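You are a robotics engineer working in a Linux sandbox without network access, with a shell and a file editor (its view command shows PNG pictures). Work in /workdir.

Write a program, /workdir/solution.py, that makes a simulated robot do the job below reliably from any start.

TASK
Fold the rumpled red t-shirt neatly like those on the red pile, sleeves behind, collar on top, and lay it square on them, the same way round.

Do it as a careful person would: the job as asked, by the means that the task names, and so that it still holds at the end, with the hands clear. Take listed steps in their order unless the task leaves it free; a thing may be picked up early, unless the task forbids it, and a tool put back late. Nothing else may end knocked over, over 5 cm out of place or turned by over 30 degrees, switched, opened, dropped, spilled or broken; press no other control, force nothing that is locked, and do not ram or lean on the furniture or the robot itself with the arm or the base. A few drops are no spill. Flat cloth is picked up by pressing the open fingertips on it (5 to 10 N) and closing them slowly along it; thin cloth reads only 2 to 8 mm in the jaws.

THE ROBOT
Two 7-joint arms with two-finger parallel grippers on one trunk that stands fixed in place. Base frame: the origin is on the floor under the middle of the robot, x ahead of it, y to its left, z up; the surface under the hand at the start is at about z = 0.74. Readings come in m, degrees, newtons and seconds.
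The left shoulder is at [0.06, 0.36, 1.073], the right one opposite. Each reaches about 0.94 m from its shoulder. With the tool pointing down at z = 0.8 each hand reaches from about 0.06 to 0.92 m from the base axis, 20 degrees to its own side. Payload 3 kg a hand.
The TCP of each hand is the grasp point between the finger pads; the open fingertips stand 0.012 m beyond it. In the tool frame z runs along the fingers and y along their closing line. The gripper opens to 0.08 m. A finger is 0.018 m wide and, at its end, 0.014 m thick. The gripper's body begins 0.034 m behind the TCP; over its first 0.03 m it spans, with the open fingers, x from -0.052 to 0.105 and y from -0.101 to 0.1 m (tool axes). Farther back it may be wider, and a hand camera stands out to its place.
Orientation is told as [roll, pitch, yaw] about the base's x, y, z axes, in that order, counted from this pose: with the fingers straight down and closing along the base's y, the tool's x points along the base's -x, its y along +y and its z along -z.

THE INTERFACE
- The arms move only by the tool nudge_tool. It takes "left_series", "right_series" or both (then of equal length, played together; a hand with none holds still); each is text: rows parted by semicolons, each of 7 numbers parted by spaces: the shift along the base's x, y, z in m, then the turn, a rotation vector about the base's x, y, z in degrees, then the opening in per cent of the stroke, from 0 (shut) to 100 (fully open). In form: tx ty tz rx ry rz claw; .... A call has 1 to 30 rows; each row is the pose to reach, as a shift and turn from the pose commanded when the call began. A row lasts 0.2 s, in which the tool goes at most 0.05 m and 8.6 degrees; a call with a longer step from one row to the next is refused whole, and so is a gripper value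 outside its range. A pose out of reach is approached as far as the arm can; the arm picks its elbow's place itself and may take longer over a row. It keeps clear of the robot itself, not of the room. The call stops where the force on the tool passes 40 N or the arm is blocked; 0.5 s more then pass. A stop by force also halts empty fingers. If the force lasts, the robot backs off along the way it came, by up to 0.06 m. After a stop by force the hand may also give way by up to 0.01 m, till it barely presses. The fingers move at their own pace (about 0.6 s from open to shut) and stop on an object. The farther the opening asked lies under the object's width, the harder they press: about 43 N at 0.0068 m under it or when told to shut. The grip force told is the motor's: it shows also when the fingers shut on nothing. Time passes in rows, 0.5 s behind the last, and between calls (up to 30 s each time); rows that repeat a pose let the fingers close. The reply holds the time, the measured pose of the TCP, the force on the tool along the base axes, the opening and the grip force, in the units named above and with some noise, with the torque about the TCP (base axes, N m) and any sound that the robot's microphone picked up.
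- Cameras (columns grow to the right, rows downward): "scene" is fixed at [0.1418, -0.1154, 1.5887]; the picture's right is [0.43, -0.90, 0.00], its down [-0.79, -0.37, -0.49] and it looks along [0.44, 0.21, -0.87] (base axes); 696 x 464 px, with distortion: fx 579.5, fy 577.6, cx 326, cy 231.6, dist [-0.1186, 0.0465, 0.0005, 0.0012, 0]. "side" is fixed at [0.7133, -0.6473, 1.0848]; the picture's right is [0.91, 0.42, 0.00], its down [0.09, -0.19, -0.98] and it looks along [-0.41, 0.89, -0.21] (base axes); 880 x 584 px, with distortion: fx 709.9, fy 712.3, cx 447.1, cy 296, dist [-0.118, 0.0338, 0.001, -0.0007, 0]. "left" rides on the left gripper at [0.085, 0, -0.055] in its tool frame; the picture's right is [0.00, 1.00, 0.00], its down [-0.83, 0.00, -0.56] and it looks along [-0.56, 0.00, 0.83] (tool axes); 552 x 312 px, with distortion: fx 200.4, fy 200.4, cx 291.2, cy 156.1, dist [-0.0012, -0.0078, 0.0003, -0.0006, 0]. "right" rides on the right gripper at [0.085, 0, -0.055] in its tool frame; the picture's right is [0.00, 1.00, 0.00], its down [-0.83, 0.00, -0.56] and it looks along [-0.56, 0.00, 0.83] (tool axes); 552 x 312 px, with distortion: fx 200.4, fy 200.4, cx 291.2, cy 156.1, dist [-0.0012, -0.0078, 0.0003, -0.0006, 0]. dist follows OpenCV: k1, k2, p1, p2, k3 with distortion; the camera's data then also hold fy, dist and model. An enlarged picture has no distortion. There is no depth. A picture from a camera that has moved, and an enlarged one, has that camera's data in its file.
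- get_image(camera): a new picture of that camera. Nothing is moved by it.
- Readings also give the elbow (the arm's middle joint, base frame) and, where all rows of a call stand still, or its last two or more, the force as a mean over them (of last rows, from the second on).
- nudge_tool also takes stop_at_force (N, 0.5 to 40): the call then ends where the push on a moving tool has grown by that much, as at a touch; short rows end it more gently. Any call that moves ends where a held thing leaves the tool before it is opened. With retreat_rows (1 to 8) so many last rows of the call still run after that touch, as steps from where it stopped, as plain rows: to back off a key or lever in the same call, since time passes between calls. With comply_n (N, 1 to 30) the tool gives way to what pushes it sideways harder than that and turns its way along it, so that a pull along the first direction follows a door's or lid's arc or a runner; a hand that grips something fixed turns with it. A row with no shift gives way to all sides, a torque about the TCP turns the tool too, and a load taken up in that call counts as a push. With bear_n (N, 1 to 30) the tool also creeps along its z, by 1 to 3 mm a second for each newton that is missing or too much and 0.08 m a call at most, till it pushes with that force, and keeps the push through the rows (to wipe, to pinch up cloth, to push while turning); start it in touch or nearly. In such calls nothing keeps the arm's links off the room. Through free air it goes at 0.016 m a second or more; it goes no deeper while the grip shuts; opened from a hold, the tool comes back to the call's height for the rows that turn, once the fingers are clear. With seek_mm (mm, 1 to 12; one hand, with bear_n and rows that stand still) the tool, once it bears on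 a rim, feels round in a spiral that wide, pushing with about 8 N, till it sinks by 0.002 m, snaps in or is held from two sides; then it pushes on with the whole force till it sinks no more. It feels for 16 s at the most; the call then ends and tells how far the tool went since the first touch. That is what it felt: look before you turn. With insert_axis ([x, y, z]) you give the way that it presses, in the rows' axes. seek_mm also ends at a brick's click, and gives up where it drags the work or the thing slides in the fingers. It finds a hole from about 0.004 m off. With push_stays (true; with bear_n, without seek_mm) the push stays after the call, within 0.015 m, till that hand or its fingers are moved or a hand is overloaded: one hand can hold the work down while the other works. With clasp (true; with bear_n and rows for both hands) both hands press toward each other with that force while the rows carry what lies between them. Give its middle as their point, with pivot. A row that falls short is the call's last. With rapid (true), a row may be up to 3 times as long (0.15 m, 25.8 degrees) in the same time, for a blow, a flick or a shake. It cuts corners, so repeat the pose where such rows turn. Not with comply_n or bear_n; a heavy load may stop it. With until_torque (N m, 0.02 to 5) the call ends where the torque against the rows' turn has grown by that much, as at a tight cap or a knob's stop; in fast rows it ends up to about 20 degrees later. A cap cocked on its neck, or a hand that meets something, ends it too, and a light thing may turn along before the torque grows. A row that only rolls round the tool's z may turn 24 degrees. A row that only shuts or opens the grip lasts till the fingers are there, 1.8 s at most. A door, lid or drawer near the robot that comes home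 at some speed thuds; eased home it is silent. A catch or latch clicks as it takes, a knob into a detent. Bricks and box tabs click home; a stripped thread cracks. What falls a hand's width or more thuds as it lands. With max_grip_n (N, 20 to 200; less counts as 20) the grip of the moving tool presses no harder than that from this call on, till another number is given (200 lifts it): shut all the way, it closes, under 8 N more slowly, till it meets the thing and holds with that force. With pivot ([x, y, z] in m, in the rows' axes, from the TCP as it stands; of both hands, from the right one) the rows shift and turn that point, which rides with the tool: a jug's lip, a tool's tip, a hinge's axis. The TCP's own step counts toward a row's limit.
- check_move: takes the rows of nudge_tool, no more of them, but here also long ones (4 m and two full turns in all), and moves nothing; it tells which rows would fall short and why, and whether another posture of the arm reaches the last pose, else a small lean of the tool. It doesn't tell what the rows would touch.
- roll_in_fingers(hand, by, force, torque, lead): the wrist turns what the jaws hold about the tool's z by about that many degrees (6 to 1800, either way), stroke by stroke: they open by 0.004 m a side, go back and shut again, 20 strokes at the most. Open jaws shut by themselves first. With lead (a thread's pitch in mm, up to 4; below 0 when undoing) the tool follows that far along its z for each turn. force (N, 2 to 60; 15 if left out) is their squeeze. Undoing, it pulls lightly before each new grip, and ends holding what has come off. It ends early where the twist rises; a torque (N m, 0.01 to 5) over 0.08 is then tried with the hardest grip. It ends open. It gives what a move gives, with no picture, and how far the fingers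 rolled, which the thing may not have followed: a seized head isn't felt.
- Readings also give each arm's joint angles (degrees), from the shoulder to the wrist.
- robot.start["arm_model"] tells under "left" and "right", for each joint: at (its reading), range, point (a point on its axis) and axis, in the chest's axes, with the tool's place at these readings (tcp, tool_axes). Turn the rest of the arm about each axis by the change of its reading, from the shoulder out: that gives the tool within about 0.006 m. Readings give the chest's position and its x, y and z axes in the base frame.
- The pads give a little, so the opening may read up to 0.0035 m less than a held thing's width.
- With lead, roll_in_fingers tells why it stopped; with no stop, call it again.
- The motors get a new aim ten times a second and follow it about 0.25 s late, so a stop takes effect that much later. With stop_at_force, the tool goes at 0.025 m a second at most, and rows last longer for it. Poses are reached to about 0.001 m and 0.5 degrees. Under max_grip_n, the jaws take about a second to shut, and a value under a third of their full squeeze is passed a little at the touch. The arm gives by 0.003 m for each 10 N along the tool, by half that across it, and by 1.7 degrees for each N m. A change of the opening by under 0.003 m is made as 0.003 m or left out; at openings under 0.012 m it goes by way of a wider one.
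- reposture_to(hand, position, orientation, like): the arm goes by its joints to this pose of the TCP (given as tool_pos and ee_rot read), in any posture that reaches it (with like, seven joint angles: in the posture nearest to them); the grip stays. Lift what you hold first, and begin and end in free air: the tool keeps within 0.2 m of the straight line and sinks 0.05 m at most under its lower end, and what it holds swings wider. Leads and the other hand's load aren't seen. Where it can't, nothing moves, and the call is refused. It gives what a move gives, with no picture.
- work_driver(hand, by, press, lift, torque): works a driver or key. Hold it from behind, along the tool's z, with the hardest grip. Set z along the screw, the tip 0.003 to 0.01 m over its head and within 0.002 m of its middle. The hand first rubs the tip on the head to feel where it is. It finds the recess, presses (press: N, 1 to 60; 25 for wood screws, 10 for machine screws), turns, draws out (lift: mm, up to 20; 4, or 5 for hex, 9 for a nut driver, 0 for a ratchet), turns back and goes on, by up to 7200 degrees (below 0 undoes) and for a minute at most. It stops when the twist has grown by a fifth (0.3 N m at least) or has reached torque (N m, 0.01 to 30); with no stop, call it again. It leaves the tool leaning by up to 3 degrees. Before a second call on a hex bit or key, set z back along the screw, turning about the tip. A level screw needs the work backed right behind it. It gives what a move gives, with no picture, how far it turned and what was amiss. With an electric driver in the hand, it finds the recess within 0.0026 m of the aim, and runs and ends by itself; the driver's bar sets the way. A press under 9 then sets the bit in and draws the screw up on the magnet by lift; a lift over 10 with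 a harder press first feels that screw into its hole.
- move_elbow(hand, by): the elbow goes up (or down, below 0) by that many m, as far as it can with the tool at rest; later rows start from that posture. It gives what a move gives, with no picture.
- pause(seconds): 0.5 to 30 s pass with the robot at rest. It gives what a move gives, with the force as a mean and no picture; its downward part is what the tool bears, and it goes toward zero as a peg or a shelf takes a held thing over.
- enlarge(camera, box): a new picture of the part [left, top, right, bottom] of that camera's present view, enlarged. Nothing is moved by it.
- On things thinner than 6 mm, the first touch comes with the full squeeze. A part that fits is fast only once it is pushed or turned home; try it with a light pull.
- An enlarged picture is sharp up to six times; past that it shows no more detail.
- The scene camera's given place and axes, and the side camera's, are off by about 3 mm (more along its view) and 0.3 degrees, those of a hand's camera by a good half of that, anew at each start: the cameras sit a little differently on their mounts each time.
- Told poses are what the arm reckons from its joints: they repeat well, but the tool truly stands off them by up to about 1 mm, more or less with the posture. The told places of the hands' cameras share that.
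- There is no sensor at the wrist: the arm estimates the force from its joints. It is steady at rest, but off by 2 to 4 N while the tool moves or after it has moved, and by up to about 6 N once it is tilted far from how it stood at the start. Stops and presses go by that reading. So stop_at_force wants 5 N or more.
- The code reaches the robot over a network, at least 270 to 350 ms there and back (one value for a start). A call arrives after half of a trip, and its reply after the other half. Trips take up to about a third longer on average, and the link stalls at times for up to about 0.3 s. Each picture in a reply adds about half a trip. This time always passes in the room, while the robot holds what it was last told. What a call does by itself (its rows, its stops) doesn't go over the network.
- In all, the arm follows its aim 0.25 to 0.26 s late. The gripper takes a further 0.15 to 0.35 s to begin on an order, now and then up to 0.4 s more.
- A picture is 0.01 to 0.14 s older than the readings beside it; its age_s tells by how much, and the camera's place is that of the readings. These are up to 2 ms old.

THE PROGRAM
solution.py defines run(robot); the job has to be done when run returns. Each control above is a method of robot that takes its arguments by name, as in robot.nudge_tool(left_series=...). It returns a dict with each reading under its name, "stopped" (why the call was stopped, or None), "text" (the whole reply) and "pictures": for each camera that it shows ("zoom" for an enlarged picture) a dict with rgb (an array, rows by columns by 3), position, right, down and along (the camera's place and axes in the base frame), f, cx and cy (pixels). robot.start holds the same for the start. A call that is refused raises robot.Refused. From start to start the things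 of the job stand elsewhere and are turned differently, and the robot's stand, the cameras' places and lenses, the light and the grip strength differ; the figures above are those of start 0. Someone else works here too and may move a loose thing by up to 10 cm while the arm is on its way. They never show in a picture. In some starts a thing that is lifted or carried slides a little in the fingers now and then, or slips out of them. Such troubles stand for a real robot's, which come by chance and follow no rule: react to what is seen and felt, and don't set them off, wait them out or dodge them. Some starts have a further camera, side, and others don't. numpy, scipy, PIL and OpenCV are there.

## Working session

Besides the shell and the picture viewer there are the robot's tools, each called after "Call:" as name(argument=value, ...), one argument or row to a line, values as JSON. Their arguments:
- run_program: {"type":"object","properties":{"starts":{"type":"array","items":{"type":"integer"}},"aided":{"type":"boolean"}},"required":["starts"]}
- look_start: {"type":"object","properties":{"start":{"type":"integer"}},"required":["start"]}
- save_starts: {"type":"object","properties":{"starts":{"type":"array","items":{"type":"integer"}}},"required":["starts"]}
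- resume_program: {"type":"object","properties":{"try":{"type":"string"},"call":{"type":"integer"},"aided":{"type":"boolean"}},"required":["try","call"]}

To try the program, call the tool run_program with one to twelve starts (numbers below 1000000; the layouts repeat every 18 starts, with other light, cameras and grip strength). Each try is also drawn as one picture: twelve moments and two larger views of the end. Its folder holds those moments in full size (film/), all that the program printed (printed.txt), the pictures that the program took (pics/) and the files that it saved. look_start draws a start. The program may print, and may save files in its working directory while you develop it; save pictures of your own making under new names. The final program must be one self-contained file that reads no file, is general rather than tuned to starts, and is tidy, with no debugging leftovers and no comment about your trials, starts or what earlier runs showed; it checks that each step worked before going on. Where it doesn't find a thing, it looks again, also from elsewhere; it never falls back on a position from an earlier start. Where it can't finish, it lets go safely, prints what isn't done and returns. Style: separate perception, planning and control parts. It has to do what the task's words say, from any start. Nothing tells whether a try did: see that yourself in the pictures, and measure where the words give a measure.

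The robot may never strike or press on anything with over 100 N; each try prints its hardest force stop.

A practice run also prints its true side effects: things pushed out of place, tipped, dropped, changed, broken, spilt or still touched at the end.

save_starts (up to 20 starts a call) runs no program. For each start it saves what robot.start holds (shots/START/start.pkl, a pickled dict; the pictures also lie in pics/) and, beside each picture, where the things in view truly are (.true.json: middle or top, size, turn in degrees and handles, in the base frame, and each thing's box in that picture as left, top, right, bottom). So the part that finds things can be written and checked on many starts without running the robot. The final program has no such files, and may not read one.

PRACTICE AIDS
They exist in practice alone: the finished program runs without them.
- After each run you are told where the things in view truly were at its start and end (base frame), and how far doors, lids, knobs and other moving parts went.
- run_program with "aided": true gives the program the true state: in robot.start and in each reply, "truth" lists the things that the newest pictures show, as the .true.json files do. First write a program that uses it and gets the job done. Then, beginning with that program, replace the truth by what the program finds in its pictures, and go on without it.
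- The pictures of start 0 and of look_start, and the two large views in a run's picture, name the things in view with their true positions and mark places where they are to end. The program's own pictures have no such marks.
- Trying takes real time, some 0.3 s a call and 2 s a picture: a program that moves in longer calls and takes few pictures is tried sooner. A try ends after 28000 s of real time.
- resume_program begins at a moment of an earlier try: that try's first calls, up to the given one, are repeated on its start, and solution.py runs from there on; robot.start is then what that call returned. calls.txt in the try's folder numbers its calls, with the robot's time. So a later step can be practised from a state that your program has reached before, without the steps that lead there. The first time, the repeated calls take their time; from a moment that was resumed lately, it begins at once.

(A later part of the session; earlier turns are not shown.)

```bash
cd /workdir && cat src/c_plan.py src/d_ctl.py
```

```text
# ---------------------------------------------------------------------------------------------------------------------
# Planning
# ---------------------------------------------------------------------------------------------------------------------

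# A pose is an array: the place of the TCP, the yaw, the fingers' lean as a level vector, and the opening in per cent.
PLACE, HEIGHT, YAW, LEAN, OPENING = slice(0, 3), 2, 3, slice(4, 6), 6

TOUCH = 0.018           # height of the TCP from which a pinch starts to press
BITE = 0.006            # a pinch closes this far inside the cloth's edge
TIP = 0.024             # the cloth that a pinch takes into the jaws
PINCH_OPENING, RELEASE_OPENING = 42, 45
FINGER_SPAN = 0.048     # between the fingertips' middles at that opening
CAMERA = np.array([-0.085, 0, 0.055])       # from the TCP of an upright hand with no yaw
SIDE_BY_SIDE = {"left": -90, "right": 90}   # yaws at which the hands close along x, cameras apart
ROBOT_SHOULDER = {hand: np.array([0.06, 0.36 * SIDE[hand], 1.073]) for hand in HANDS}
LOW_REACH, HIGH_REACH, INNER_REACH = 0.85, 0.915, 0.36

# The shirt is folded with its collar near on the left, so that neither arm has to reach over the other hand.
FOLDING_ANGLES = 135, 142, 149

# A two-handed or one-handed move with cloth: where each hand pinches, its path, and the heading it leaves along.
Move = namedtuple("Move", "pinches paths onward")


def pose(point, z, yaw, opening=0, lean=(0, 0)):
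    return np.array([point[0], point[1], z, yaw, lean[0], lean[1], opening], float)


def changed(start, shift=(0, 0), rise=0, opening=None):
    end = start + np.r_[shift, rise, 0, 0, 0, 0]
    if opening is not None:
        end[OPENING] = opening
    return end


def rotation(target):
    lean_x, lean_y = target[LEAN]
    return Rotation.from_rotvec([lean_y, -lean_x, 0], degrees=True) * Rotation.from_euler("z", target[YAW], degrees=True)


def bearing(hand, point):
    return heading(point[:2] - ROBOT_SHOULDER[hand][:2])


def reach_margin(hand, target):
    """How far the wrist stays from both ends of the arm's reach; negative beyond them."""
    back = rotation(target).apply([0, 0, 1])
    flange = target[PLACE] + 0.207 * back - ROBOT_SHOULDER[hand]
    wrist = np.hypot(flange @ back, np.linalg.norm(np.cross(flange, back)) - 0.088)
    return min(0.702 - wrist, wrist - 0.245)


def clears_table(target):
    """Whether the gripper's body and camera stay above the table."""
    body = rotation(target).apply([(x, y, 0.034) for x in (-0.105, 0.052) for y in (-0.1, 0.1)])
    return target[HEIGHT] + body[:, 2].min() > TABLE_Z + 0.01


def posture(hand, target):
    """Joint angles with the elbow straight above the arm, where it keeps clear of the room."""
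    direction = bearing(hand, target)
    return [-SIDE[hand] * direction, 15, 0, 120, 0, 45, SIDE[hand] * (target[YAW] - direction)]


def leaned(hand, target, toward, wish=0, least=-15, most=25):
    """The pose with its fingers leaning along a heading, as near to the wished angle as reach allows."""
    options = [pose(target, target[HEIGHT], target[YAW], target[OPENING], angle * unit(toward))
               for angle in sorted(np.arange(least, most + 1, 2.5), key=lambda a: abs(a - wish))]
    return max(options, key=lambda option: (clears_table(option), min(reach_margin(hand, option), 0)))


def reachable(hand, target, most=30):
    return leaned(hand, target, bearing(hand, target), most=most)


def in_reach(hand, target):
    return target if reach_margin(hand, target) >= 0 else reachable(hand, target)


def closing_yaw(hand, point, line, near):
    """The yaw within the wrist's range at which the fingers close along a line, nearest to a given yaw."""
    yaws = wrap(line - 90) + np.arange(-360, 361, 180)
    wrist = SIDE[hand] * (yaws - bearing(hand, point))
    return min(yaws[(wrist > -198) & (wrist < 105)], key=lambda yaw: abs(yaw - near))


def pinch_pose(hand, point, inward, near_yaw, wish=0, thickness=0):
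    """A pinch that closes along a heading, with the inner fingertip on cloth of some thickness and the outer one on
    the table. Beyond that the hand leans only about the closing line: a positive lean lowers its camera. At the end
    of its reach it also turns the line."""
    options = []
    for turn in (0, 15, -15, 30, -30, 45, -45):
        yaw = closing_yaw(hand, point, inward + turn, near_yaw)
        upright = pose(point, TABLE_Z + TOUCH + thickness, yaw, PINCH_OPENING)
        options.append(leaned(hand, upright, yaw, wish, least=-25, most=15))
        options[-1][LEAN] += np.degrees(thickness / FINGER_SPAN) * unit(inward + turn)
    return max(options, key=lambda option: min(reach_margin(hand, option), 0))


def pair_pinches(points, lines, thickness=0):
    """Pinches for both hands that will be side by side once their line is turned along y. Hands that are close
    together lean apart, and one that has the other arm reaching past it leans back."""
    turn = wrap(90 - heading(points["left"] - points["right"]))
    apart = 10 if distance(*points.values()) < 0.2 else 0
    return {hand: pinch_pose(hand, points[hand], lines[hand], SIDE_BY_SIDE[hand] - turn,
                             15 if -SIDE[hand] * turn > 40 else apart, thickness) for hand in HANDS}


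def viewpoint(hand, point, height):
    """A pose from which the hand's camera looks down on a point, past the open fingers."""
    target = pose((0, 0), 0, SIDE_BY_SIDE[hand], 100, (0, 15 * SIDE[hand]))
    target[PLACE] = at(point + (0, 0.06 * SIDE[hand]), TABLE_Z + height) - rotation(target).apply(CAMERA)
    target[0] = max(target[0], 0.36)
    while reach_margin(hand, target) < 0 and target[0] > 0.36:
        target[0] -= 0.01
    return target


def parking(hand):
    return pose((0.42, 0.32 * SIDE[hand]), 1.16, SIDE_BY_SIDE[hand], 100)


def best_frame(site, angles, footprint, reaches):
    """Where a footprint lies clear on the table with some of its points (hand, point, limit) in reach. The first of
    the angles is preferred."""
    origins = np.stack(np.meshgrid(np.arange(0.2, 0.9, 0.005), np.arange(-0.4, 0.4, 0.005)), axis=-1).reshape(-1, 2)
    options = []
    for angle in angles:
        turned = Frame(0, angle)
        low, high = origins + turned.world(footprint).min(axis=0), origins + turned.world(footprint).max(axis=0)
        clearance = np.minimum(low[:, 1] - site.right, site.left - high[:, 1])
        cost = (np.maximum(site.near + 0.015 - low[:, 0], 0) + 2 * np.maximum(0.03 - clearance, 0)
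                + 0.1 * np.maximum(0.07 - clearance, 0) + 0.0003 * abs(angle - angles[0]))
        for hand, point, limit in reaches:
            way = np.linalg.norm(origins + turned.world(point) - ROBOT_SHOULDER[hand][:2], axis=1)
            cost += 3 * np.maximum(way - limit, 0) + 3 * np.maximum(INNER_REACH - way, 0) + 0.02 * way ** 4
        cost += np.maximum(0.315 - low[:, 0], 0)
        options.append((cost.min(), Frame(origins[cost.argmin()], angle)))
    return min(options, key=lambda option: option[0])[1]


def lay_profile(drop):
    """Way gone and height over the surface for a hand that lays down what hangs from it."""
    return [(0, drop + 0.045), (0, drop + 0.005), (0.035, drop - 0.055), (drop - 0.068, 0.06), (drop + 0.01, 0.022)]


def lay_pose(hand, point, height, turn):
    return reachable(hand, pose(point, TABLE_Z + height, SIDE_BY_SIDE[hand] + turn), most=30 if height < 0.1 else 65)


def plan_side_hang(cuff, hem, site):
    """Hangs the shirt by a cuff and a hem corner and lays it out away from the robot."""
    cuff_hand = "left" if cuff.point[1] > hem.point[1] else "right"
    hem_hand, side = OTHER[cuff_hand], SIDE[cuff_hand]
    pinches = pair_pinches({cuff_hand: cuff.point + 0.011 * unit(cuff.along) + BITE * unit(cuff.inward),
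                            hem_hand: hem.point + 0.008 * unit(hem.along) + 0.009 * unit(hem.inward)},
                           {cuff_hand: cuff.inward, hem_hand: hem.along})
    profile = lay_profile(0.425)
    travel = profile[-1][0]
    footprint = np.array([(-0.035, 0), (0.11, 0), (0.28, 0.07), (0.47, 0.01), (0.38, -0.30), (0.11, -0.24)]) * (1, side)
    frame = best_frame(site, side * np.array([20, 10, 0]), footprint,
                       [(cuff_hand, (0, 0), HIGH_REACH), (cuff_hand, footprint[3], LOW_REACH - 0.02),
                        (hem_hand, footprint[4], LOW_REACH - 0.02), (hem_hand, footprint[1], LOW_REACH)])
    paths = {cuff_hand: [lay_pose(cuff_hand, frame.world((way, 0)), height, frame.angle) for way, height in profile],
             hem_hand: [lay_pose(hem_hand, frame.world((way - 0.09 * way / travel, -0.288 * side)),
                                 height - 0.05 * (1 - way / travel), frame.angle) for way, height in profile]}
    return Move(pinches, paths, frame.angle)


def plan_shoulder_hang(shoulders, face_down, site):
    """Hangs the shirt by its shoulders and lays it face down, where it is to be folded if its hands' sides allow."""
    angle = heading(shoulders[1].point - shoulders[-1].point) - 90
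    toward_robot = abs(wrap(angle - (180 if face_down else 0))) < 110
    left_side = -1 if toward_robot == face_down else 1
    edges = {hand: shoulders[left_side * SIDE[hand]] for hand in HANDS}
    points = {hand: edge.point - BITE * unit(edge.outward) for hand, edge in edges.items()}
    pinches = pair_pinches(points, {hand: angle + 180 + np.clip(wrap(edge.outward - angle), -45, 45)
                                    for hand, edge in edges.items()})
    across = min(distance(*points.values()) / 2 + 0.008, hanger()[1] + P['stretch'])
    profile = lay_profile(LENGTH + hanger()[0])
    ways = -LENGTH - 0.022, -LENGTH - 0.022 + profile[-1][0]
    footprint = [(along, side * out) for side in (1, -1) for along, out in [*TOP_EDGE[-4:], (-LENGTH, HALF_WIDTH)]]
    goal = best_frame(site, FOLDING_ANGLES, footprint,
                      [("left", (-LENGTH, -across), HIGH_REACH), ("right", (-LENGTH + 0.05, -HALF_WIDTH), LOW_REACH),
                       ("left", (-0.12, 0.2), LOW_REACH), ("right", (ways[1], across), LOW_REACH)])
    first, sense = (ways[0], 1) if toward_robot else (0.01, -1)
    paths = {hand: [lay_pose(hand, goal.world((first + sense * way, -SIDE[hand] * across)), height, goal.angle - 180)
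                    for way, height in profile] for hand in HANDS}
    return Move(pinches, paths, goal.angle + 180 * (not toward_robot))


def arc(hand, start, point, height, rise):
    """Poses that carry a pinched edge over a fold to a point."""
    poses = []
    for angle in np.linspace(0, np.pi, 9)[1:]:
        step = (1 - np.cos(angle)) / 2 * (at(point, TABLE_Z + height) - start[PLACE])
        poses.append(in_reach(hand, changed(start, step[:2], step[2] + rise * np.sin(angle), 0)))
    return poses


P = dict(inset=0.10, stretch=0.0, corner_in=0.009, side_rise=0.72, side_z=0.026, side_extra=0.006, half_rise=0.75,
         half_z=0.026, lead=136, slack=0.012, run_up=0.3, thick=0.009, hitch_in=0.014, drag=0.02)


def give_room(left, right):
    """The left hand's pose, leaned away from the right forearm where that reaches closely past it."""
    aside = unit(bearing("right", right) + 90)
    wrist = left[PLACE] + rotation(left).apply([0, 0, 0.25]) - ROBOT_SHOULDER["right"]
    lean = np.clip(np.degrees((0.19 - wrist[:2] @ aside) / 0.25), 0, 18)
    return pose(left, left[HEIGHT], left[YAW], left[OPENING], left[LEAN] - lean * aside)


def plan_side_fold(shirt, frame, side, half_width):
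    """Folds one side over the back, by its sleeve and its hem corner."""
    local = frame.local(shirt.outline) * (1, side)
    sleeve = local[(local[:, 0] > -0.17) & (local[:, 0] < -0.105)]
    corner = frame.world((-LENGTH, side * HALF_WIDTH))
    up = np.clip(0.014 + 1.5 * (distance(corner, ROBOT_SHOULDER["right"][:2]) - LOW_REACH), 0.014, 0.07)
    hem = frame.local(shirt.edge_near(frame.world((-LENGTH + up, side * (HALF_WIDTH + 0.01)))).point) * (1, side)
    pinches, paths = {}, {}
    for hand, (along, across), near_yaw, wish in (("left", sleeve[sleeve[:, 1].argmax()], frame.angle - 180, 15),
                                                  ("right", hem, frame.angle, 0)):
        flap = across - half_width
        pinches[hand] = pinch_pose(hand, frame.world((along, side * (across - BITE))), frame.angle - 90 * side,
                                   near_yaw, wish)
        goal = frame.world((along, side * (half_width - flap + TIP - P['side_extra'])))
        paths[hand] = arc(hand, pinches[hand], goal, P['side_z'], P['side_rise'] * (flap - 0.012))
    paths["left"] = [give_room(left, right) for left, right in zip(paths["left"], paths["right"])]
    return Move(pinches, paths, frame.angle - 90 * side)


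def plan_half_fold(strip, frame, length):
    """Folds the collar end over the hem, by the shoulders. A strip whose hem is out of reach is drawn nearer first."""
    local = frame.local(strip.outline)
    top = local[(local[:, 0] > -0.08) & (local[:, 0] < -0.035), 1]
    draw = max(0, distance(frame.world((-0.34, -0.07)), ROBOT_SHOULDER["left"][:2]) - 0.78)
    points = {}
    for hand in HANDS:
        side = -SIDE[hand]
        corner = frame.world((-0.02, side * max(np.max(side * top) - P['corner_in'], 0.07)))
        points[hand] = strip.edge_near(corner).point - BITE * unit(frame.angle)
    pinches, paths = pair_pinches(points, dict.fromkeys(HANDS, frame.angle + 180), 0.004), {}
    for hand, point in points.items():
        along, across = frame.local(point)
        drawn = changed(pinches[hand], draw * unit(frame.angle), 0.004, 0)
        goal = frame.world((draw - 2 * length - along - BITE + TIP, across))
        paths[hand] = [drawn] + arc(hand, drawn, goal, P['half_z'], P['half_rise'] * (length - 0.03))
    return Move(pinches, paths, frame.angle + 180)


# A packet drawn by a corner follows like a trailer, with its axle this far behind the hand.
TRAILER = 0.17
# The axle's way still to go, the hand's height over the table, and how much nearer that brings the hand to the axle.
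# The hand is highest where the packet's far half climbs the pile, which it would otherwise push along.
CLIMB = np.array([(0, 0.15, 0.05), (0.04, 0.145, 0.047), (0.085, 0.12, 0.035), (0.14, 0.085, 0.018),
                  (0.225, 0.075, 0.015), (0.30, 0.035, 0)])


def plan_transfer(packet, pile, site):
    """Draws the packet onto the pile by the left corner of its fold, on a curve that ends as straight as there is
    room for."""
    corner = np.array((BITE, packet.width / 2 - P['hitch_in']))
    pinch = pinch_pose("left", packet.frame.world(corner), packet.frame.angle, packet.frame.angle + 90,
                       thickness=P['thick'])
    course = pile.frame.angle + P['lead']
    end = pile.frame.world(corner + ((pile.length - packet.length) / 2 + P['slack'], 0))
    first, last = pinch[:2] - TRAILER * unit(packet.frame.angle + P['lead']), end - TRAILER * unit(course)

    def holding(point, height, direction):
        yaw = min(pinch[YAW] + wrap(direction - P['lead'] - packet.frame.angle), bearing("left", point) + 105)
        return reachable("left", pose(point, TABLE_Z + height, yaw))

    share = np.linspace(0, 1, 31)[:, None]
    for run_up in np.arange(min(P['run_up'], 0.6 * distance(first, last)), 0.03, -0.02):
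        bend = last - run_up * unit(course)
        track = (1 - share) ** 2 * first + 2 * share * (1 - share) * bend + share ** 2 * last
        directions = heading(((1 - share) * (bend - first) + share * (last - bend)).T)
        to_go = np.r_[np.cumsum(np.linalg.norm(np.diff(track[::-1], axis=0), axis=1))[::-1], 0]
        heights, nearer = (np.interp(to_go, CLIMB[:, 0], CLIMB[:, k]) for k in (1, 2))
        path = [holding(axle + (TRAILER - near) * unit(direction), height, direction)
                for axle, near, height, direction in zip(track, nearer, heights, directions)][2:]
        if all(reach_margin("left", step) >= 0 and step[0] < site.far - 0.13 for step in path):
            break
    path += [holding(end - back * unit(course), height, course) for back, height in ((0.02, 0.11), (0, 0.07))]
    return Move({"left": pinch}, {"left": [changed(pinch, opening=0), *path]}, pile.frame.angle + 180)
# ---------------------------------------------------------------------------------------------------------------------
# Control
# ---------------------------------------------------------------------------------------------------------------------

class Trouble(Exception):
    """A step didn't work; the job lets go, looks and goes on from what it sees."""


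class Arms:
    """Moves the hands through absolute poses and takes pictures."""
    ROW_WAY, ROW_TURN, CALL_ROWS = 0.047, 8.3, 30

    def __init__(self, robot):
        self.robot, self.readings = robot, robot.start
        self.yaw = {hand: -60 * SIDE[hand] for hand in HANDS}
        self.opening = {hand: min(100, self.gap(hand) / 0.0008) * (self.gap(hand) > 0.009) for hand in HANDS}

    def gap(self, hand):
        return self.readings[hand + "_finger_gap"]

    def holds(self, hand):
        return self.opening[hand] == 0 and self.gap(hand) > 0.0007

    def pose(self, hand):
        turned = Rotation.from_euler("xyz", self.readings[hand + "_ee_rot"], degrees=True)
        fingers = turned.apply([0, 0, -1])
        lean = np.degrees(np.arccos(np.clip(-fingers[2], -1, 1))) * unit(heading(fingers))
        now = pose(self.readings[hand + "_tool_pos"], self.readings[hand + "_tool_pos"][2], 0, self.opening[hand], lean)
        yaw = heading((rotation(now).inv() * turned).apply([1, 0, 0]))
        now[YAW] = self.yaw[hand] + wrap(yaw - self.yaw[hand])
        return now

    @staticmethod
    def series(start, rows):
        back = rotation(start).inv()
        return ";".join("%.4f %.4f %.4f %.2f %.2f %.2f %.1f" % (
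            *(row - start)[PLACE], *(rotation(row) * back).as_rotvec(degrees=True), row[OPENING]) for row in rows)

    def play(self, rows, **options):
        """Runs rows of poses; raises Trouble where they are stopped or fall short."""
        for first in range(0, len(next(iter(rows.values()))), self.CALL_ROWS):
            part = {hand: poses[first:first + self.CALL_ROWS] for hand, poses in rows.items()}
            texts = {hand + "_series": self.series(rows[hand][first - 1] if first else self.pose(hand), poses)
                     for hand, poses in part.items()}
            try:
                self.readings = self.robot.nudge_tool(**texts, **options)
            except self.robot.Refused as refusal:
                raise Trouble(f"a move was refused: {refusal}") from refusal
            for hand, poses in part.items():
                self.yaw[hand], self.opening[hand] = poses[-1][YAW], poses[-1][OPENING]
            if self.readings["stopped"]:
                raise Trouble(f"a move was stopped: {self.readings['stopped']}")
            if "out of reach" in self.readings["text"]:
                raise Trouble("a move fell short")

    def move(self, paths, way=ROW_WAY, settle=0, **options):
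        """Takes the hands together through equally many poses, by straight lines."""
        rows = {hand: [self.pose(hand)] for hand in paths}
        for targets in zip(*paths.values()):
            steps = [target - rows[hand][-1] for hand, target in zip(paths, targets)]
            count = int(max(max(np.linalg.norm(step[PLACE]) / way,
                                (abs(step[YAW]) + np.linalg.norm(step[LEAN])) / self.ROW_TURN) for step in steps)) + 1
            for hand, target in zip(paths, targets):
                rows[hand].extend(np.linspace(rows[hand][-1], target, count + 1)[1:])
        self.play({hand: poses[1:] + poses[-1:] * settle for hand, poses in rows.items()}, **options)

    def go(self, hand, target):
        """Takes a hand through free air to a pose, with its elbow up."""
        if np.abs(self.pose(hand) - target)[:OPENING] @ [1, 1, 1, 0.001, 0.001, 0.001] > 0.008:
            try:
                self.readings = self.robot.reposture_to(
                    hand=hand, position=target[PLACE].tolist(), like=[float(q) for q in posture(hand, target)],
                    orientation=rotation(target).as_euler("xyz", degrees=True).tolist())
            except self.robot.Refused as refusal:
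                raise Trouble(f"the {hand} arm finds no way: {refusal}") from refusal
            self.yaw[hand] = target[YAW]
            if self.readings["stopped"]:
                raise Trouble(f"a move was stopped: {self.readings['stopped']}")

    def open(self, hands, opening):
        rows = {hand: [changed(self.pose(hand), opening=opening)] for hand in hands if self.opening[hand] != opening}
        if rows:
            self.play(rows)

    def pinch(self, poses):
        """Presses the open fingertips on the cloth and closes them."""
        self.open(poses, PINCH_OPENING)
        self.move({hand: [target] for hand, target in poses.items()}, way=0.035)
        self.play({hand: [self.pose(hand)] * 2 + [changed(self.pose(hand), opening=0)] for hand in poses}, bear_n=7)
        self.check_hold(poses)

    def check_hold(self, hands):
        for hand in hands:
            if not self.holds(hand):
                raise Trouble(f"the {hand} hand holds no cloth")

    def carry(self, paths, **options):
        self.move(paths, **options)
        self.check_hold(paths)

    def release(self, hands, onward, stroke):
        """Opens the hands, each about its inner finger, strokes the freed edge flat along a heading, and lifts off."""
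        opened = {hand: changed(self.pose(hand), 0.0004 * RELEASE_OPENING * unit(onward), opening=RELEASE_OPENING)
                  for hand in hands}
        paths = {hand: [in_reach(hand, changed(start, way * unit(onward), rise))
                        for way, rise in ((0, 0), (0, 0), (stroke, 0), (stroke, 0.09))] for hand, start in opened.items()}
        self.move(paths, way=0.02)

    def picture(self, camera):
        return self.robot.get_image(camera=camera)["pictures"][camera]

    def close_up(self, camera, picture, points):
        """An enlarged picture of the part of a camera's view that holds the points."""
        pixels, size = project(picture, points), np.array(picture["rgb"].shape[1::-1])
        low, high = np.clip(pixels.min(axis=0), 0, size - 20), np.clip(pixels.max(axis=0), 20, size)
        return self.robot.enlarge(camera=camera, box=[int(k) for k in (*low, *high)])["pictures"]["zoom"]
```

```bash
cd /workdir && cat src/e_job.py; cat build.sh; cat dev/dbg.py dev/which.py dev/x28.py; ls; cat dry.py
```

```text
# ---------------------------------------------------------------------------------------------------------------------
# The job
# ---------------------------------------------------------------------------------------------------------------------

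PILE_Z = TABLE_Z + 0.04


class Job:
    def __init__(self, robot):
        self.arms = Arms(robot)
        self.shirt_at, self.pile_at = np.array([0.55, -0.03]), None
        self.site = self.pile = None

    # Looking

    def aim(self, hand, point, height):
        self.arms.go(OTHER[hand], parking(OTHER[hand]))
        self.arms.go(hand, viewpoint(hand, point, height))
        self.arms.open([hand], 100)

    def detail(self, hand, picture, garment, z):
        """The garment again, from an enlarged picture."""
        low, high = garment.outline.min(axis=0) - 0.03, garment.outline.max(axis=0) + 0.03
        box = np.array([(x, y, z) for x in (low[0], high[0]) for y in (low[1], high[1])])
        view = TopView([self.arms.close_up(hand, picture, box), picture], z, low, high)
        return max(view.garments(), key=lambda g: g.area, default=None)

    def look(self, z=TABLE_Z + 0.005):
        for _ in range(4):
            aimed = self.shirt_at
            self.aim("right", aimed, 0.53)
            pictures = [self.arms.picture("right"), self.arms.picture("left")]
            view = TopView(pictures, z, (0.15, -0.7), (1.1, 0.7), 0.0025)
            garments = view.garments()
            if len(garments) < 2:
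                continue
            if self.pile_at is None:
                pile = max(garments, key=lambda g: g.print_area())
            else:
                pile = min(garments, key=lambda g: distance(g.centre, self.pile_at))
            shirt = max((g for g in garments if g is not pile), key=lambda g: g.area)
            self.shirt_at, self.pile_at = shirt.centre, pile.centre
            if self.site is None:
                self.arms.go("right", parking("right"))
                wide = TopView([self.arms.picture("right"), *pictures], z, (0.15, -0.7), (1.1, 0.7), 0.0025)
                self.site = find_site(wide, shirt, pile)
                continue
            self.site = self.site._replace(left=pile.outline[:, 1].min())
            if distance(shirt.centre, aimed) < 0.09:
                return self.detail("right", pictures[0], shirt, z)
        raise Trouble("the shirt isn't found")

    def look_at_pile(self, z=PILE_Z - 0.005):
        self.aim("left", self.pile_at - (0, 0.05), 0.45)
        picture = self.arms.picture("left")
        view = TopView([picture], z, self.pile_at - 0.28, self.pile_at + 0.28, 0.002)
        pile = min(view.garments(), key=lambda g: distance(g.centre, self.pile_at))
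        self.pile_at = pile.centre
        return measure_packet(self.detail("left", picture, pile, z))

    # Steps

    def take(self, pinches):
        for hand in sorted(pinches, reverse=True):
            self.arms.go(hand, changed(pinches[hand], rise=0.09))
        self.arms.pinch(pinches)

    def hang_and_lay(self, move):
        arms, paths = self.arms, move.paths
        self.take(move.pinches)
        inward = (paths["right"][0] - paths["left"][0])[:2] * 0.055
        arms.carry({hand: [changed(arms.pose(hand), rise=0.11), changed(paths[hand][0], SIDE[hand] * inward)]
                    for hand in HANDS})
        arms.carry({hand: paths[hand][:1] for hand in HANDS}, way=0.008, settle=3)
        arms.carry({hand: paths[hand][1:] for hand in HANDS}, way=0.03)
        self.shirt_at = np.mean([path[k][:2] for path in paths.values() for k in (0, -1)], axis=0)
        arms.release(HANDS, move.onward, 0.025)

    def fold(self, move):
        self.take(move.pinches)
        self.arms.carry(move.paths, way=0.03)
        self.arms.release(HANDS, move.onward, 0.005)

    def transfer(self, packet):
        self.pile = self.look_at_pile()
        move = plan_transfer(packet, self.pile, self.site)
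        self.take(move.pinches)
        self.arms.carry(move.paths, way=P["drag"])
        self.arms.release(["left"], move.onward, 0)
        self.look_at_pile(PILE_Z + 0.012)

    def advance(self):
        """Looks at the shirt and takes it one step further. Tells whether it lies on the pile."""
        shirt = self.look()
        half_width = self.pile.width / 2 + 0.007
        face_down = shirt.print_area() < 0.0002
        packet = measure_packet(shirt) if shirt.area < 0.045 else None
        if packet:
            self.transfer(packet)
            return True
        body = find_body(shirt, half_width - 0.004)
        if body and face_down and abs(wrap(body.frame.angle - FOLDING_ANGLES[1])) < 20:
            out = [side for side in (1, -1) if side not in body.folded]
            if not out:
                self.fold(plan_half_fold(shirt, body.frame, LENGTH / 2))
                self.shirt_at = body.frame.world((-0.75 * LENGTH, 0))
                return False
            if body.folded or min(body.reach.values()) > 0.175:
                self.fold(plan_side_fold(shirt, body.frame, out[0], half_width))
                return False
        shoulders = find_shoulders(shirt, body)
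        if shoulders:
            self.hang_and_lay(plan_shoulder_hang(shoulders, face_down, self.site))
        else:
            self.hang_and_lay(plan_side_hang(*find_cuff_and_hem(shirt), self.site))
        return False

    def let_go(self):
        self.arms.open(HANDS, 60)
        self.arms.move({hand: [in_reach(hand, changed(self.arms.pose(hand), rise=0.08))] for hand in HANDS})

    def run(self):
        self.look()
        self.pile = self.look_at_pile()
        for _ in range(10):
            try:
                if self.advance():
                    break
            except Trouble as trouble:
                print(trouble)
                self.let_go()
        self.arms.go("left", parking("left"))


def run(robot):
    Job(robot).run()
#!/bin/bash
cd /workdir; cat src/a_head.py src/b_see.py src/c_plan.py src/d_ctl.py src/e_job.py "$@" > solution.py; python3 -c "import solution"


# ---- development wrapper ----
import time as _time, traceback as _tb, inspect as _insp
_T0=_time.time()
def log(*a):
    with open('log.txt','a') as f: print(*a,file=f)
def _fmt(v):
    if isinstance(v,np.ndarray): return '('+' '.join('%.3f'%x for x in v.ravel()[:8])+')'
    if isinstance(v,(float,np.floating)): return '%.4f'%v if abs(v)<1 else '%.1f'%v
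    if isinstance(v,dict): return '{'+', '.join('%s:%s'%(str(k)[:1] if isinstance(k,str) else k,_fmt(x)) for k,x in v.items())+'}'
    if isinstance(v,(tuple,list)): return type(v).__name__[0]+'['+' '.join(_fmt(x) for x in v)+']'
    if isinstance(v,Garment): return 'G(%s a%.3f p%.1f)'%(_fmt(v.centre),v.area,v.print_area()*1e4)
    return str(v)[:30]
_play=Arms.play
def _lplay(s,rows,**o):
    tag='/'.join([f.function for f in _insp.stack()[1:4] if f.function not in('move','w','carry')][:2])
    try: _play(s,rows,**o)
    finally:
        l=s.readings; f=lambda v,n=3:' '.join('%.*f'%(n,x) for x in v)
        log('[%s] t=%.1f real=%.0f %s'%(tag,l['time_s'],_time.time()-_T0,l['stopped'] or ''))
        for h in HANDS:
            if h in rows: log('   ',h[0],f(l[h+'_tool_pos']),'|',f(s.pose(h)[3:6],0),'| F',f(l[h+'_wrist_force'],0),'| gap %.1f'%(l[h+'_finger_gap']*1e3),'| el',f(l[h+'_elbow'],2),'| q',f(l[h+'_joint angles'],0))
        extra=[x for x in l['text'].split('\n') if not x.startswith(('left_','right_','time_s','chest','left joints','right joints','stopped in'))]
        if extra: log('    !!',extra)
Arms.play=_lplay
_go=Arms.go
def _lgo(s,h,t):
    t0=s.readings['time_s']
    try: _go(s,h,t)
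    finally:
        l=s.readings; f=lambda v,n=3:' '.join('%.*f'%(n,x) for x in v)
        if l['time_s']!=t0:
            log('[go] t=%.1f real=%.0f %s'%(l['time_s'],_time.time()-_T0,l['stopped'] or ''))
            log('   ',h[0],f(l[h+'_tool_pos']),'|',f(s.pose(h)[3:6],0),'| F',f(l[h+'_wrist_force'],0),'| gap %.1f'%(l[h+'_finger_gap']*1e3),'| el',f(l[h+'_elbow'],2),'| q',f(l[h+'_joint angles'],0))
            extra=[x for x in l['text'].split('\n') if not x.startswith(('left_','right_','time_s','chest','left joints','right joints','stopped in'))]
            if extra: log('    !!',extra)
Arms.go=_lgo
def _trace(fn):
    def w(*a,**k):
        r=fn(*a,**k); log('>',fn.__name__,_fmt(r)[:200]); return r
    return w
for _n in [n for n in list(globals()) if n.startswith(('find_','measure_','plan_','fit_'))]: globals()[_n]=_trace(globals()[_n])
_n_img=[0]
_detail=Job.detail
def _ldetail(s,*a,**k):
    g=_detail(s,*a,**k); _n_img[0]+=1
    if g is not None:
        log('> detail',_n_img[0],_fmt(g))
        np.savez_compressed('v%02d.npz'%_n_img[0],rgb=g.view.rgb.astype(np.uint8),low=g.view.low,red=g.view.red,table=g.view.table)
    return g
Job.detail=_ldetail

_run=Job.run
def _lrun(s):
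    try: _run(s)
    except Exception as e:
        log('EXC',_tb.format_exc()[-900:]); print('EXC',repr(e)[:150])
Job.run=_lrun
_close=Arms.close_up
def _lclose(s,camera,picture,points):
    pixels, size = project(picture, points), np.array(picture["rgb"].shape[1::-1])
    low, high = np.clip(pixels.min(axis=0), 0, size - 20), np.clip(pixels.max(axis=0), 20, size)
    r=s.robot.enlarge(camera=camera, box=[int(k) for k in (*low, *high)])
    if r.get('truth'):
        T=r['truth'] if isinstance(r['truth'],list) else r['truth']['things']
        log('> truth',' | '.join(sorted('%s %s %s'%(t['name'][:3],t['centre'],t.get('top_z',t.get('yaw'))) for t in T if 'shirt' in t['name'])))
    return r["pictures"]["zoom"]
Arms.close_up=_lclose
FP={0: (0.14, -0.12, 1.59), 1: (0.7, 0.04, 1.71), 2: (0.31, -0.19, 1.68), 3: (0.24, -0.18, 1.67), 4: (0.23, -0.13, 1.64), 5: (0.41, -0.01, 1.74), 6: (0.24, 0.2, 1.64), 7: (0.47, -0.06, 1.65), 8: (0.68, -0.0, 1.65), 9: (0.67, 0.14, 1.56), 10: (0.79, 0.1, 1.64), 11: (0.29, -0.28, 1.67), 12: (0.12, 0.36, 1.99), 13: (0.18, 0.05, 1.66), 14: (0.36, -0.17, 1.68), 15: (0.25, -0.27, 1.66), 16: (0.3, -0.21, 1.69), 17: (0.27, -0.23, 1.66)}
def which(robot):
    p=robot.start['pictures']['scene']['position']
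    return min(FP,key=lambda k:np.linalg.norm(p-FP[k]))

L=[0,2,3,4,5,7,9,11,12,13,16,17]
def run(robot):
    k=L.index(which(robot)); P.update(inset=(0.115,0.095,0.075)[k%3],drag=(0.02,0.009)[k%2]); log('> P',P['inset'],P['drag']); Job(robot).run()
build.sh
dev
dry.py
fake.py
fk.sh
fv.py
kin.py
last.py
lg.sh
mont.py
ortho.py
ov.py
pics
pics.py
runs
shots
solution.py
src
src_026
start0
tp1.py
tp2.py
tt.py
tv.py
util.py
view
vv.py
# dry.py run_dir layout : runs solution.py against the kinematic fake, with looks taken from saved views
import sys,os
A=sys.argv[1:]; sys.argv=['x']
exec(open('/workdir/fake.py').read().split("VERB=")[0]); VERB=False
import solution as S
n=int(A[1]); r=Fake(n); r.start['pictures']=pickle.load(open(f'shots/{n}/start.pkl','rb'))['pictures']
_rd=r.read
def rd():
    x=_rd()
    for h in HANDS: x[h+'_wrist_force']=[0,0,0]
    return x
r.read=rd
F,pile,site=layout(n); views=sorted(glob.glob('/workdir/runs/'+A[0]+'/v*.npz'))
def G(f):
    z=np.load(f); v=S.TopView.__new__(S.TopView); v.low=z['low']; v.cell=0.001; v.rgb=z['rgb'].astype(np.float32); v.red=z['red']; v.table=z['table']; return max(v.garments(),key=lambda g:g.area)
pv=views.pop(1); it=iter(views)
def look(s,*a,**k):
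    s.site=S.Site(*site); s.pile_at=pile.frame.origin; s.aim('right',s.shirt_at,0.53); return G(next(it))
S.Job.look=look
def lp(s,*a,**k):
    s.aim('left',s.pile_at,0.45); return S.measure_packet(G(pv))
S.Job.look_at_pile=lp
os.makedirs('/tmp/dry',exist_ok=True); os.chdir('/tmp/dry'); open('log.txt','w')
S.run(r); os.system("grep -E '^>|EXC|Error' log.txt | cut -c1-110")
```

```bash
cd /workdir && cat vv.py fv.py ov.py | head -120; ls runs | tail -15; grep -vE '^    [lr] ' runs/029_start12/log.txt | cut -c1-200 | head -70
```

```text
#!/usr/bin/env python3
"""vv.py cols scale 'runs/017_start3:5-8' ... -> view/a.png ; x up, y left; grid ticks each 5 cm"""
import sys,glob,re,numpy as np,cv2
cols=int(sys.argv[1]); sc=float(sys.argv[2]); tiles=[]
for a in sys.argv[3:]:
    pat,_,rng=a.partition(':')
    for d in sorted(glob.glob(pat if pat.startswith('runs') else 'runs/'+pat+'*'),key=lambda s:[int(x) for x in re.findall(r'\d+',s)]):
        fs=sorted(glob.glob(d+'/v*.npz'))
        if rng:
            sel=[]
            for r in rng.split(','):
                if r.startswith('L'):
                    k=int(r[1:]); sel+= fs[-k:][:1] if len(fs)>=k else []
                else:
                    lo,_,hi=r.partition('-'); hi=hi or (99 if '-' in r else lo)
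                    sel+=[f for f in fs if int(lo)<=int(f[-6:-4])<=int(hi)]
            fs=sel
        for f in fs:
            z=np.load(f); rgb=z['rgb'].astype(np.float32); low=z['low']
            rgb=np.clip(rgb*(170/max(60,np.percentile(rgb[...,0],90))),0,255).astype(np.uint8)
            h,w=rgb.shape[:2]
            im=cv2.resize(rgb[::-1,::-1],None,fx=sc,fy=sc,interpolation=cv2.INTER_AREA if sc<1 else cv2.INTER_LINEAR).copy()
            for x in np.arange(np.ceil(low[0]/.05)*.05,low[0]+h/1000,.05):
                r=int((h-1-(x-low[0])*1000)*sc); cv2.line(im,(0,r),(5,r),(255,255,0)); 
                if round(x*100)%10==0: cv2.putText(im,'%.1f'%x,(6,r+4),0,.33,(255,255,0))
            for y in np.arange(np.ceil(low[1]/.05)*.05,low[1]+w/1000,.05):
                c=int((w-1-(y-low[1])*1000)*sc); cv2.line(im,(c,im.shape[0]-6),(c,im.shape[0]),(255,255,0))
                if round(y*100)%10==0: cv2.putText(im,'%.1f'%y,(c-10,im.shape[0]-8),0,.33,(255,255,0))
            cv2.putText(im,d.split('/')[-1].replace('_start',' s')+' '+f[-7:-4],(22,11),0,.4,(255,255,255))
            tiles.append(im)
rows=[tiles[i:i+cols] for i in range(0,len(tiles),cols)]
W=max(sum(t.shape[1]+2 for t in r) for r in rows); out=[]
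for r in rows:
    H=max(t.shape[0] for t in r)+2; band=np.zeros((H,W,3),np.uint8); c=0
    for t in r: band[:t.shape[0],c:c+t.shape[1]]=t; c+=t.shape[1]+2
    out.append(band)
out=np.vstack(out); cv2.imwrite('view/a.png',out[...,::-1]); print(out.shape)
# fv.py cols 'run_start' ... : views before side fold 1, after 1 and after 2, in the shirt frame
import sys,re,glob,cv2
exec(open('/workdir/kin.py').read())
def load_view(f):
    z=np.load(f); v=TopView.__new__(TopView); v.low=z['low']; v.cell=0.001; v.rgb=z['rgb'].astype(np.float32); v.red=z['red']; v.table=z['table']; return v
def inframe(f,F,box=(-0.40,0.02,-0.25,0.25),S=850):
    v=load_view(f); a,c=np.meshgrid(np.arange(box[1],box[0],-1/S),np.arange(box[3],box[2],-1/S),indexing='ij'); w=(F.world(np.stack([a,c],-1))-v.low)*1000
    rgb=v.rgb*(190/np.median(v.rgb[...,0][v.red])); rgb[...,0]=190+(rgb[...,0]-190)*1.5
    im=cv2.remap(np.clip(rgb,0,255).astype(np.uint8),w[...,1].astype(np.float32),w[...,0].astype(np.float32),cv2.INTER_LINEAR)
    for x in np.arange(-0.4,0.2,0.05): r=int((box[1]-x)*S); cv2.line(im,(0,r),(8,r),(255,255,0))
    for y in np.arange(-0.25,0.26,0.05): c=int((box[3]-y)*S); cv2.line(im,(c,0),(c,8),(255,255,0))
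    cv2.putText(im,f[5:-4],(3,im.shape[0]-4),0,.4,(255,255,255)); return im
if __name__=='__main__':
    T=[]
    for pat in sys.argv[2:]:
      for d in sorted(glob.glob('runs/'+pat)):
        v=F=None
        for l in open(d+'/log.txt'):
            if l.startswith('> detail'): v=int(l.split()[2])
            if l.startswith('> find_body B'): n=[float(x) for x in re.findall(r'-?[\d.]+',l)]; F=Frame(np.array(n[:2]),n[2]); v0=v
            if l.startswith('> plan_side_fold'): break
        else: continue
        if glob.glob(d+'/v%02d.npz'%(v0+2)): T.append(np.hstack([inframe(d+'/v%02d.npz'%v0,F),inframe(d+'/v%02d.npz'%(v0+2),F,(-0.40,0.02,-0.115,0.115))]))
    C=int(sys.argv[1]); T+=[T[0]*0]*(-len(T)%C)
    cv2.imwrite('view/a.png',np.vstack([np.hstack(T[i:i+C]) for i in range(0,len(T),C)])[...,::-1])
# ov.py: overlay planned pinches on the top view that preceded them: ov.py plan_name size 'run_start' ...
import sys,re,glob,numpy as np,cv2
name=sys.argv[1]; R=float(sys.argv[2].partition("x")[0]); tiles=[]
for pat in sys.argv[3:]:
  for d in sorted(glob.glob('runs/'+pat)):
    L=open(d+'/log.txt').read().split('\n'); v=None
    for i,l in enumerate(L):
        if l.startswith('> detail'): v=int(l.split()[2])
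        if l.startswith('> '+name):
            P=[np.array([float(x) for x in m.split()]) for m in re.findall(r'[lr]:\(([^)]*)\)',l)[:2]]
            gaps=[]
            for j in range(i,len(L)):
                if L[j].startswith('[pinch') and not any('gap 33' in x for x in L[j+1:j+2]): gaps=[re.search(r'gap (\S+)',x).group(1)+' z'+x.split()[3][2:] for x in L[j+1:j+3] if 'gap' in x]; break
            z=np.load(d+'/v%02d.npz'%v); rgb=z['rgb'].astype(np.float32); low=z['low']; rgb=np.clip(rgb*(200/np.percentile(rgb[...,0],90)),0,255).astype(np.uint8)
            c=np.mean([p[:2] for p in P],axis=0); S=int(sys.argv[2].partition("x")[2] or 2000); n=int(2*R*S)
            px=lambda p:(int((c[1]+R-p[1])*S),int((c[0]+R-p[0])*S))
            xx,yy=np.meshgrid(c[1]+R-np.arange(n)/S,c[0]+R-np.arange(n)/S)
            im=cv2.remap(rgb,((xx-low[1])*1000).astype(np.float32),((yy-low[0])*1000).astype(np.float32),cv2.INTER_CUBIC)
            for p in P:
                a=np.radians(p[3]); u=np.array([np.cos(a),np.sin(a)]); w=np.array([-u[1],u[0]]); o=p[6]*0.0004
                for s in(1,-1): cv2.polylines(im,[np.array([px(p[:2]+u*k+s*w*m) for k,m in((-.009,o),(.009,o),(.009,o+.014),(-.009,o+.014))])],True,(0,255,255),1)
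            cv2.putText(im,d[5:]+' '+' '.join(gaps),(3,12),0,.42,(255,255,255)); tiles.append(im)
C=max(1,1800//tiles[0].shape[1]); tiles+=[tiles[0]*0]*(-len(tiles)%C if len(tiles)>C else 0)
cv2.imwrite('view/a.png',np.vstack([np.hstack(tiles[i:i+C]) for i in range(0,len(tiles),C)])[...,::-1])
028_start5
028_start7
028_start9
029_start0
029_start11
029_start12
029_start13
029_start16
029_start17
029_start2
029_start3
029_start4
029_start5
029_start7
029_start9
> P 0.075 0.02
[go] t=3.0 real=3 
[go] t=5.7 real=5 
[go] t=9.6 real=12 
> find_site S[0.2575 0.9525 -0.3775 0.3351]
[go] t=13.0 real=16 
> truth fol [0.458, 0.425, 0.77] -95.0 | fol [0.464, 0.429, 0.75] -97.0 | red [0.516, 0.021, 0.756] 0.799
> detail 1 G((0.513 0.003) a0.043 p0.0)
[go] t=17.4 real=24 
[go] t=18.8 real=25 
> truth fol [0.458, 0.425, 0.77] -95.0 | fol [0.464, 0.429, 0.75] -97.0 | red [0.516, 0.021, 0.756] 0.799
> detail 2 G((0.454 0.426) a0.030 p26.9)
> measure_packet P[F[(0.363 0.434) -4.8] 0.1890 0.1693 0.0016]
[go] t=21.3 real=30 
[go] t=23.9 real=33 
> truth fol [0.458, 0.425, 0.77] -95.0 | fol [0.464, 0.429, 0.75] -97.0 | red [0.516, 0.021, 0.756] 0.799
> detail 3 G((0.514 0.003) a0.043 p0.0)
> measure_packet None
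> find_body None
> find_top None
> find_shoulders None
> find_cuff_and_hem t[C[(0.574 0.142) -174.2 -84.2] C[(0.395 -0.027) -64.6 25.4]]
> plan_side_hang M[{l:(0.564 0.135 0.758 -174.238 0.000 -0.000 42.000), r:(0.407 -0.030 0.758 25.416 13.548 6.438 42.000)} {l:l[(0.350 -0.025 1.210 -70.000 0.000 -0.000 0.000) (0.350 -0.025 1.170 -70.
[go] t=29.3 real=42 
[go] t=31.9 real=46 
[open/pinch] t=33.6 real=47 
[pinch/take] t=35.0 real=52 
[pinch/take] t=38.1 real=85 
[hang_and_lay] t=42.1 real=138 
[hang_and_lay] t=44.0 real=152 
[hang_and_lay] t=50.2 real=199 
[release/hang_and_lay] t=52.9 real=214 
[go] t=56.5 real=217 
[go] t=59.0 real=220 
[open/aim] t=60.6 real=221 
> truth fol [0.458, 0.425, 0.77] -95.0 | fol [0.464, 0.429, 0.75] -97.0 | red [0.627, -0.041, 0.748] 0.783
> detail 4 G((0.636 -0.050) a0.095 p0.0)
> find_body None
> find_top t[408 0.5020]
> find_shoulders {-1:E[(0.708 0.132) 106.1], 1:E[(0.437 -0.028) 166.9]}
> plan_shoulder_hang M[{l:(0.710 0.126 0.758 -163.861 0.000 -0.000 42.000), r:(0.443 -0.030 0.758 75.608 3.728 14.529 42.000)} {l:l[(0.796 0.003 1.101 -135.000 15.748 -7.632 0.000) (0.796 0.003 1.061 
[go] t=65.7 real=229 
[go] t=69.7 real=233 
[open/pinch] t=71.3 real=235 
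[pinch/take] t=72.9 real=239 
[pinch/take] t=75.2 real=254 
[hang_and_lay] t=78.8 real=280 
[hang_and_lay] t=81.6 real=295 
[hang_and_lay] t=86.9 real=331 
[release/hang_and_lay] t=90.3 real=343 
[go] t=92.7 real=345 
[go] t=95.8 real=348 
[open/aim] t=97.6 real=350 
> truth fol [0.458, 0.425, 0.77] -95.0 | fol [0.464, 0.429, 0.75] -97.0 | red [0.519, 0.039, 0.746] 0.773
> detail 5 G((0.531 0.026) a0.105 p0.0)
> find_body None
> find_top None
> find_shoulders None
> find_cuff_and_hem t[C[(0.289 -0.037) -24.2 65.8] C[(0.548 -0.196) 43.9 133.9]]
> plan_side_hang M[{l:(0.302 -0.036 0.758 -24.173 13.685 -6.142 42.000), r:(0.547 -0.184 0.758 133.861 0.000 0.000 42.000)} {l:l[(0.350 -0.025 1.210 -70.000 0.000 -0.000 0.000) (0.350 -0.025 1.170 -70
[go] t=102.7 real=358 
[go] t=107.2 real=361 
[open/pinch] t=109.1 real=363 
[pinch/take] t=110.5 real=366 
[pinch/take] t=112.8 real=380 
[hang_and_lay] t=115.9 real=400 
[hang_and_lay] t=117.9 real=411 
[hang_and_lay] t=124.2 real=448 
[release/hang_and_lay] t=127.6 real=461 
[go] t=131.3 real=464 
```

```bash
cd /workdir && python3 vv.py 3 1.0 '029_start12:1,3,4,5,6,7' ; ls runs/029_start12
```

```text
(961, 1471, 3)
calls.txt
film
film.png
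log.txt
pics
printed.txt
solution.py
v01.npz
v02.npz
v03.npz
v04.npz
v05.npz
v06.npz
v07.npz
v08.npz
v09.npz
v10.npz
v11.npz
v12.npz
```

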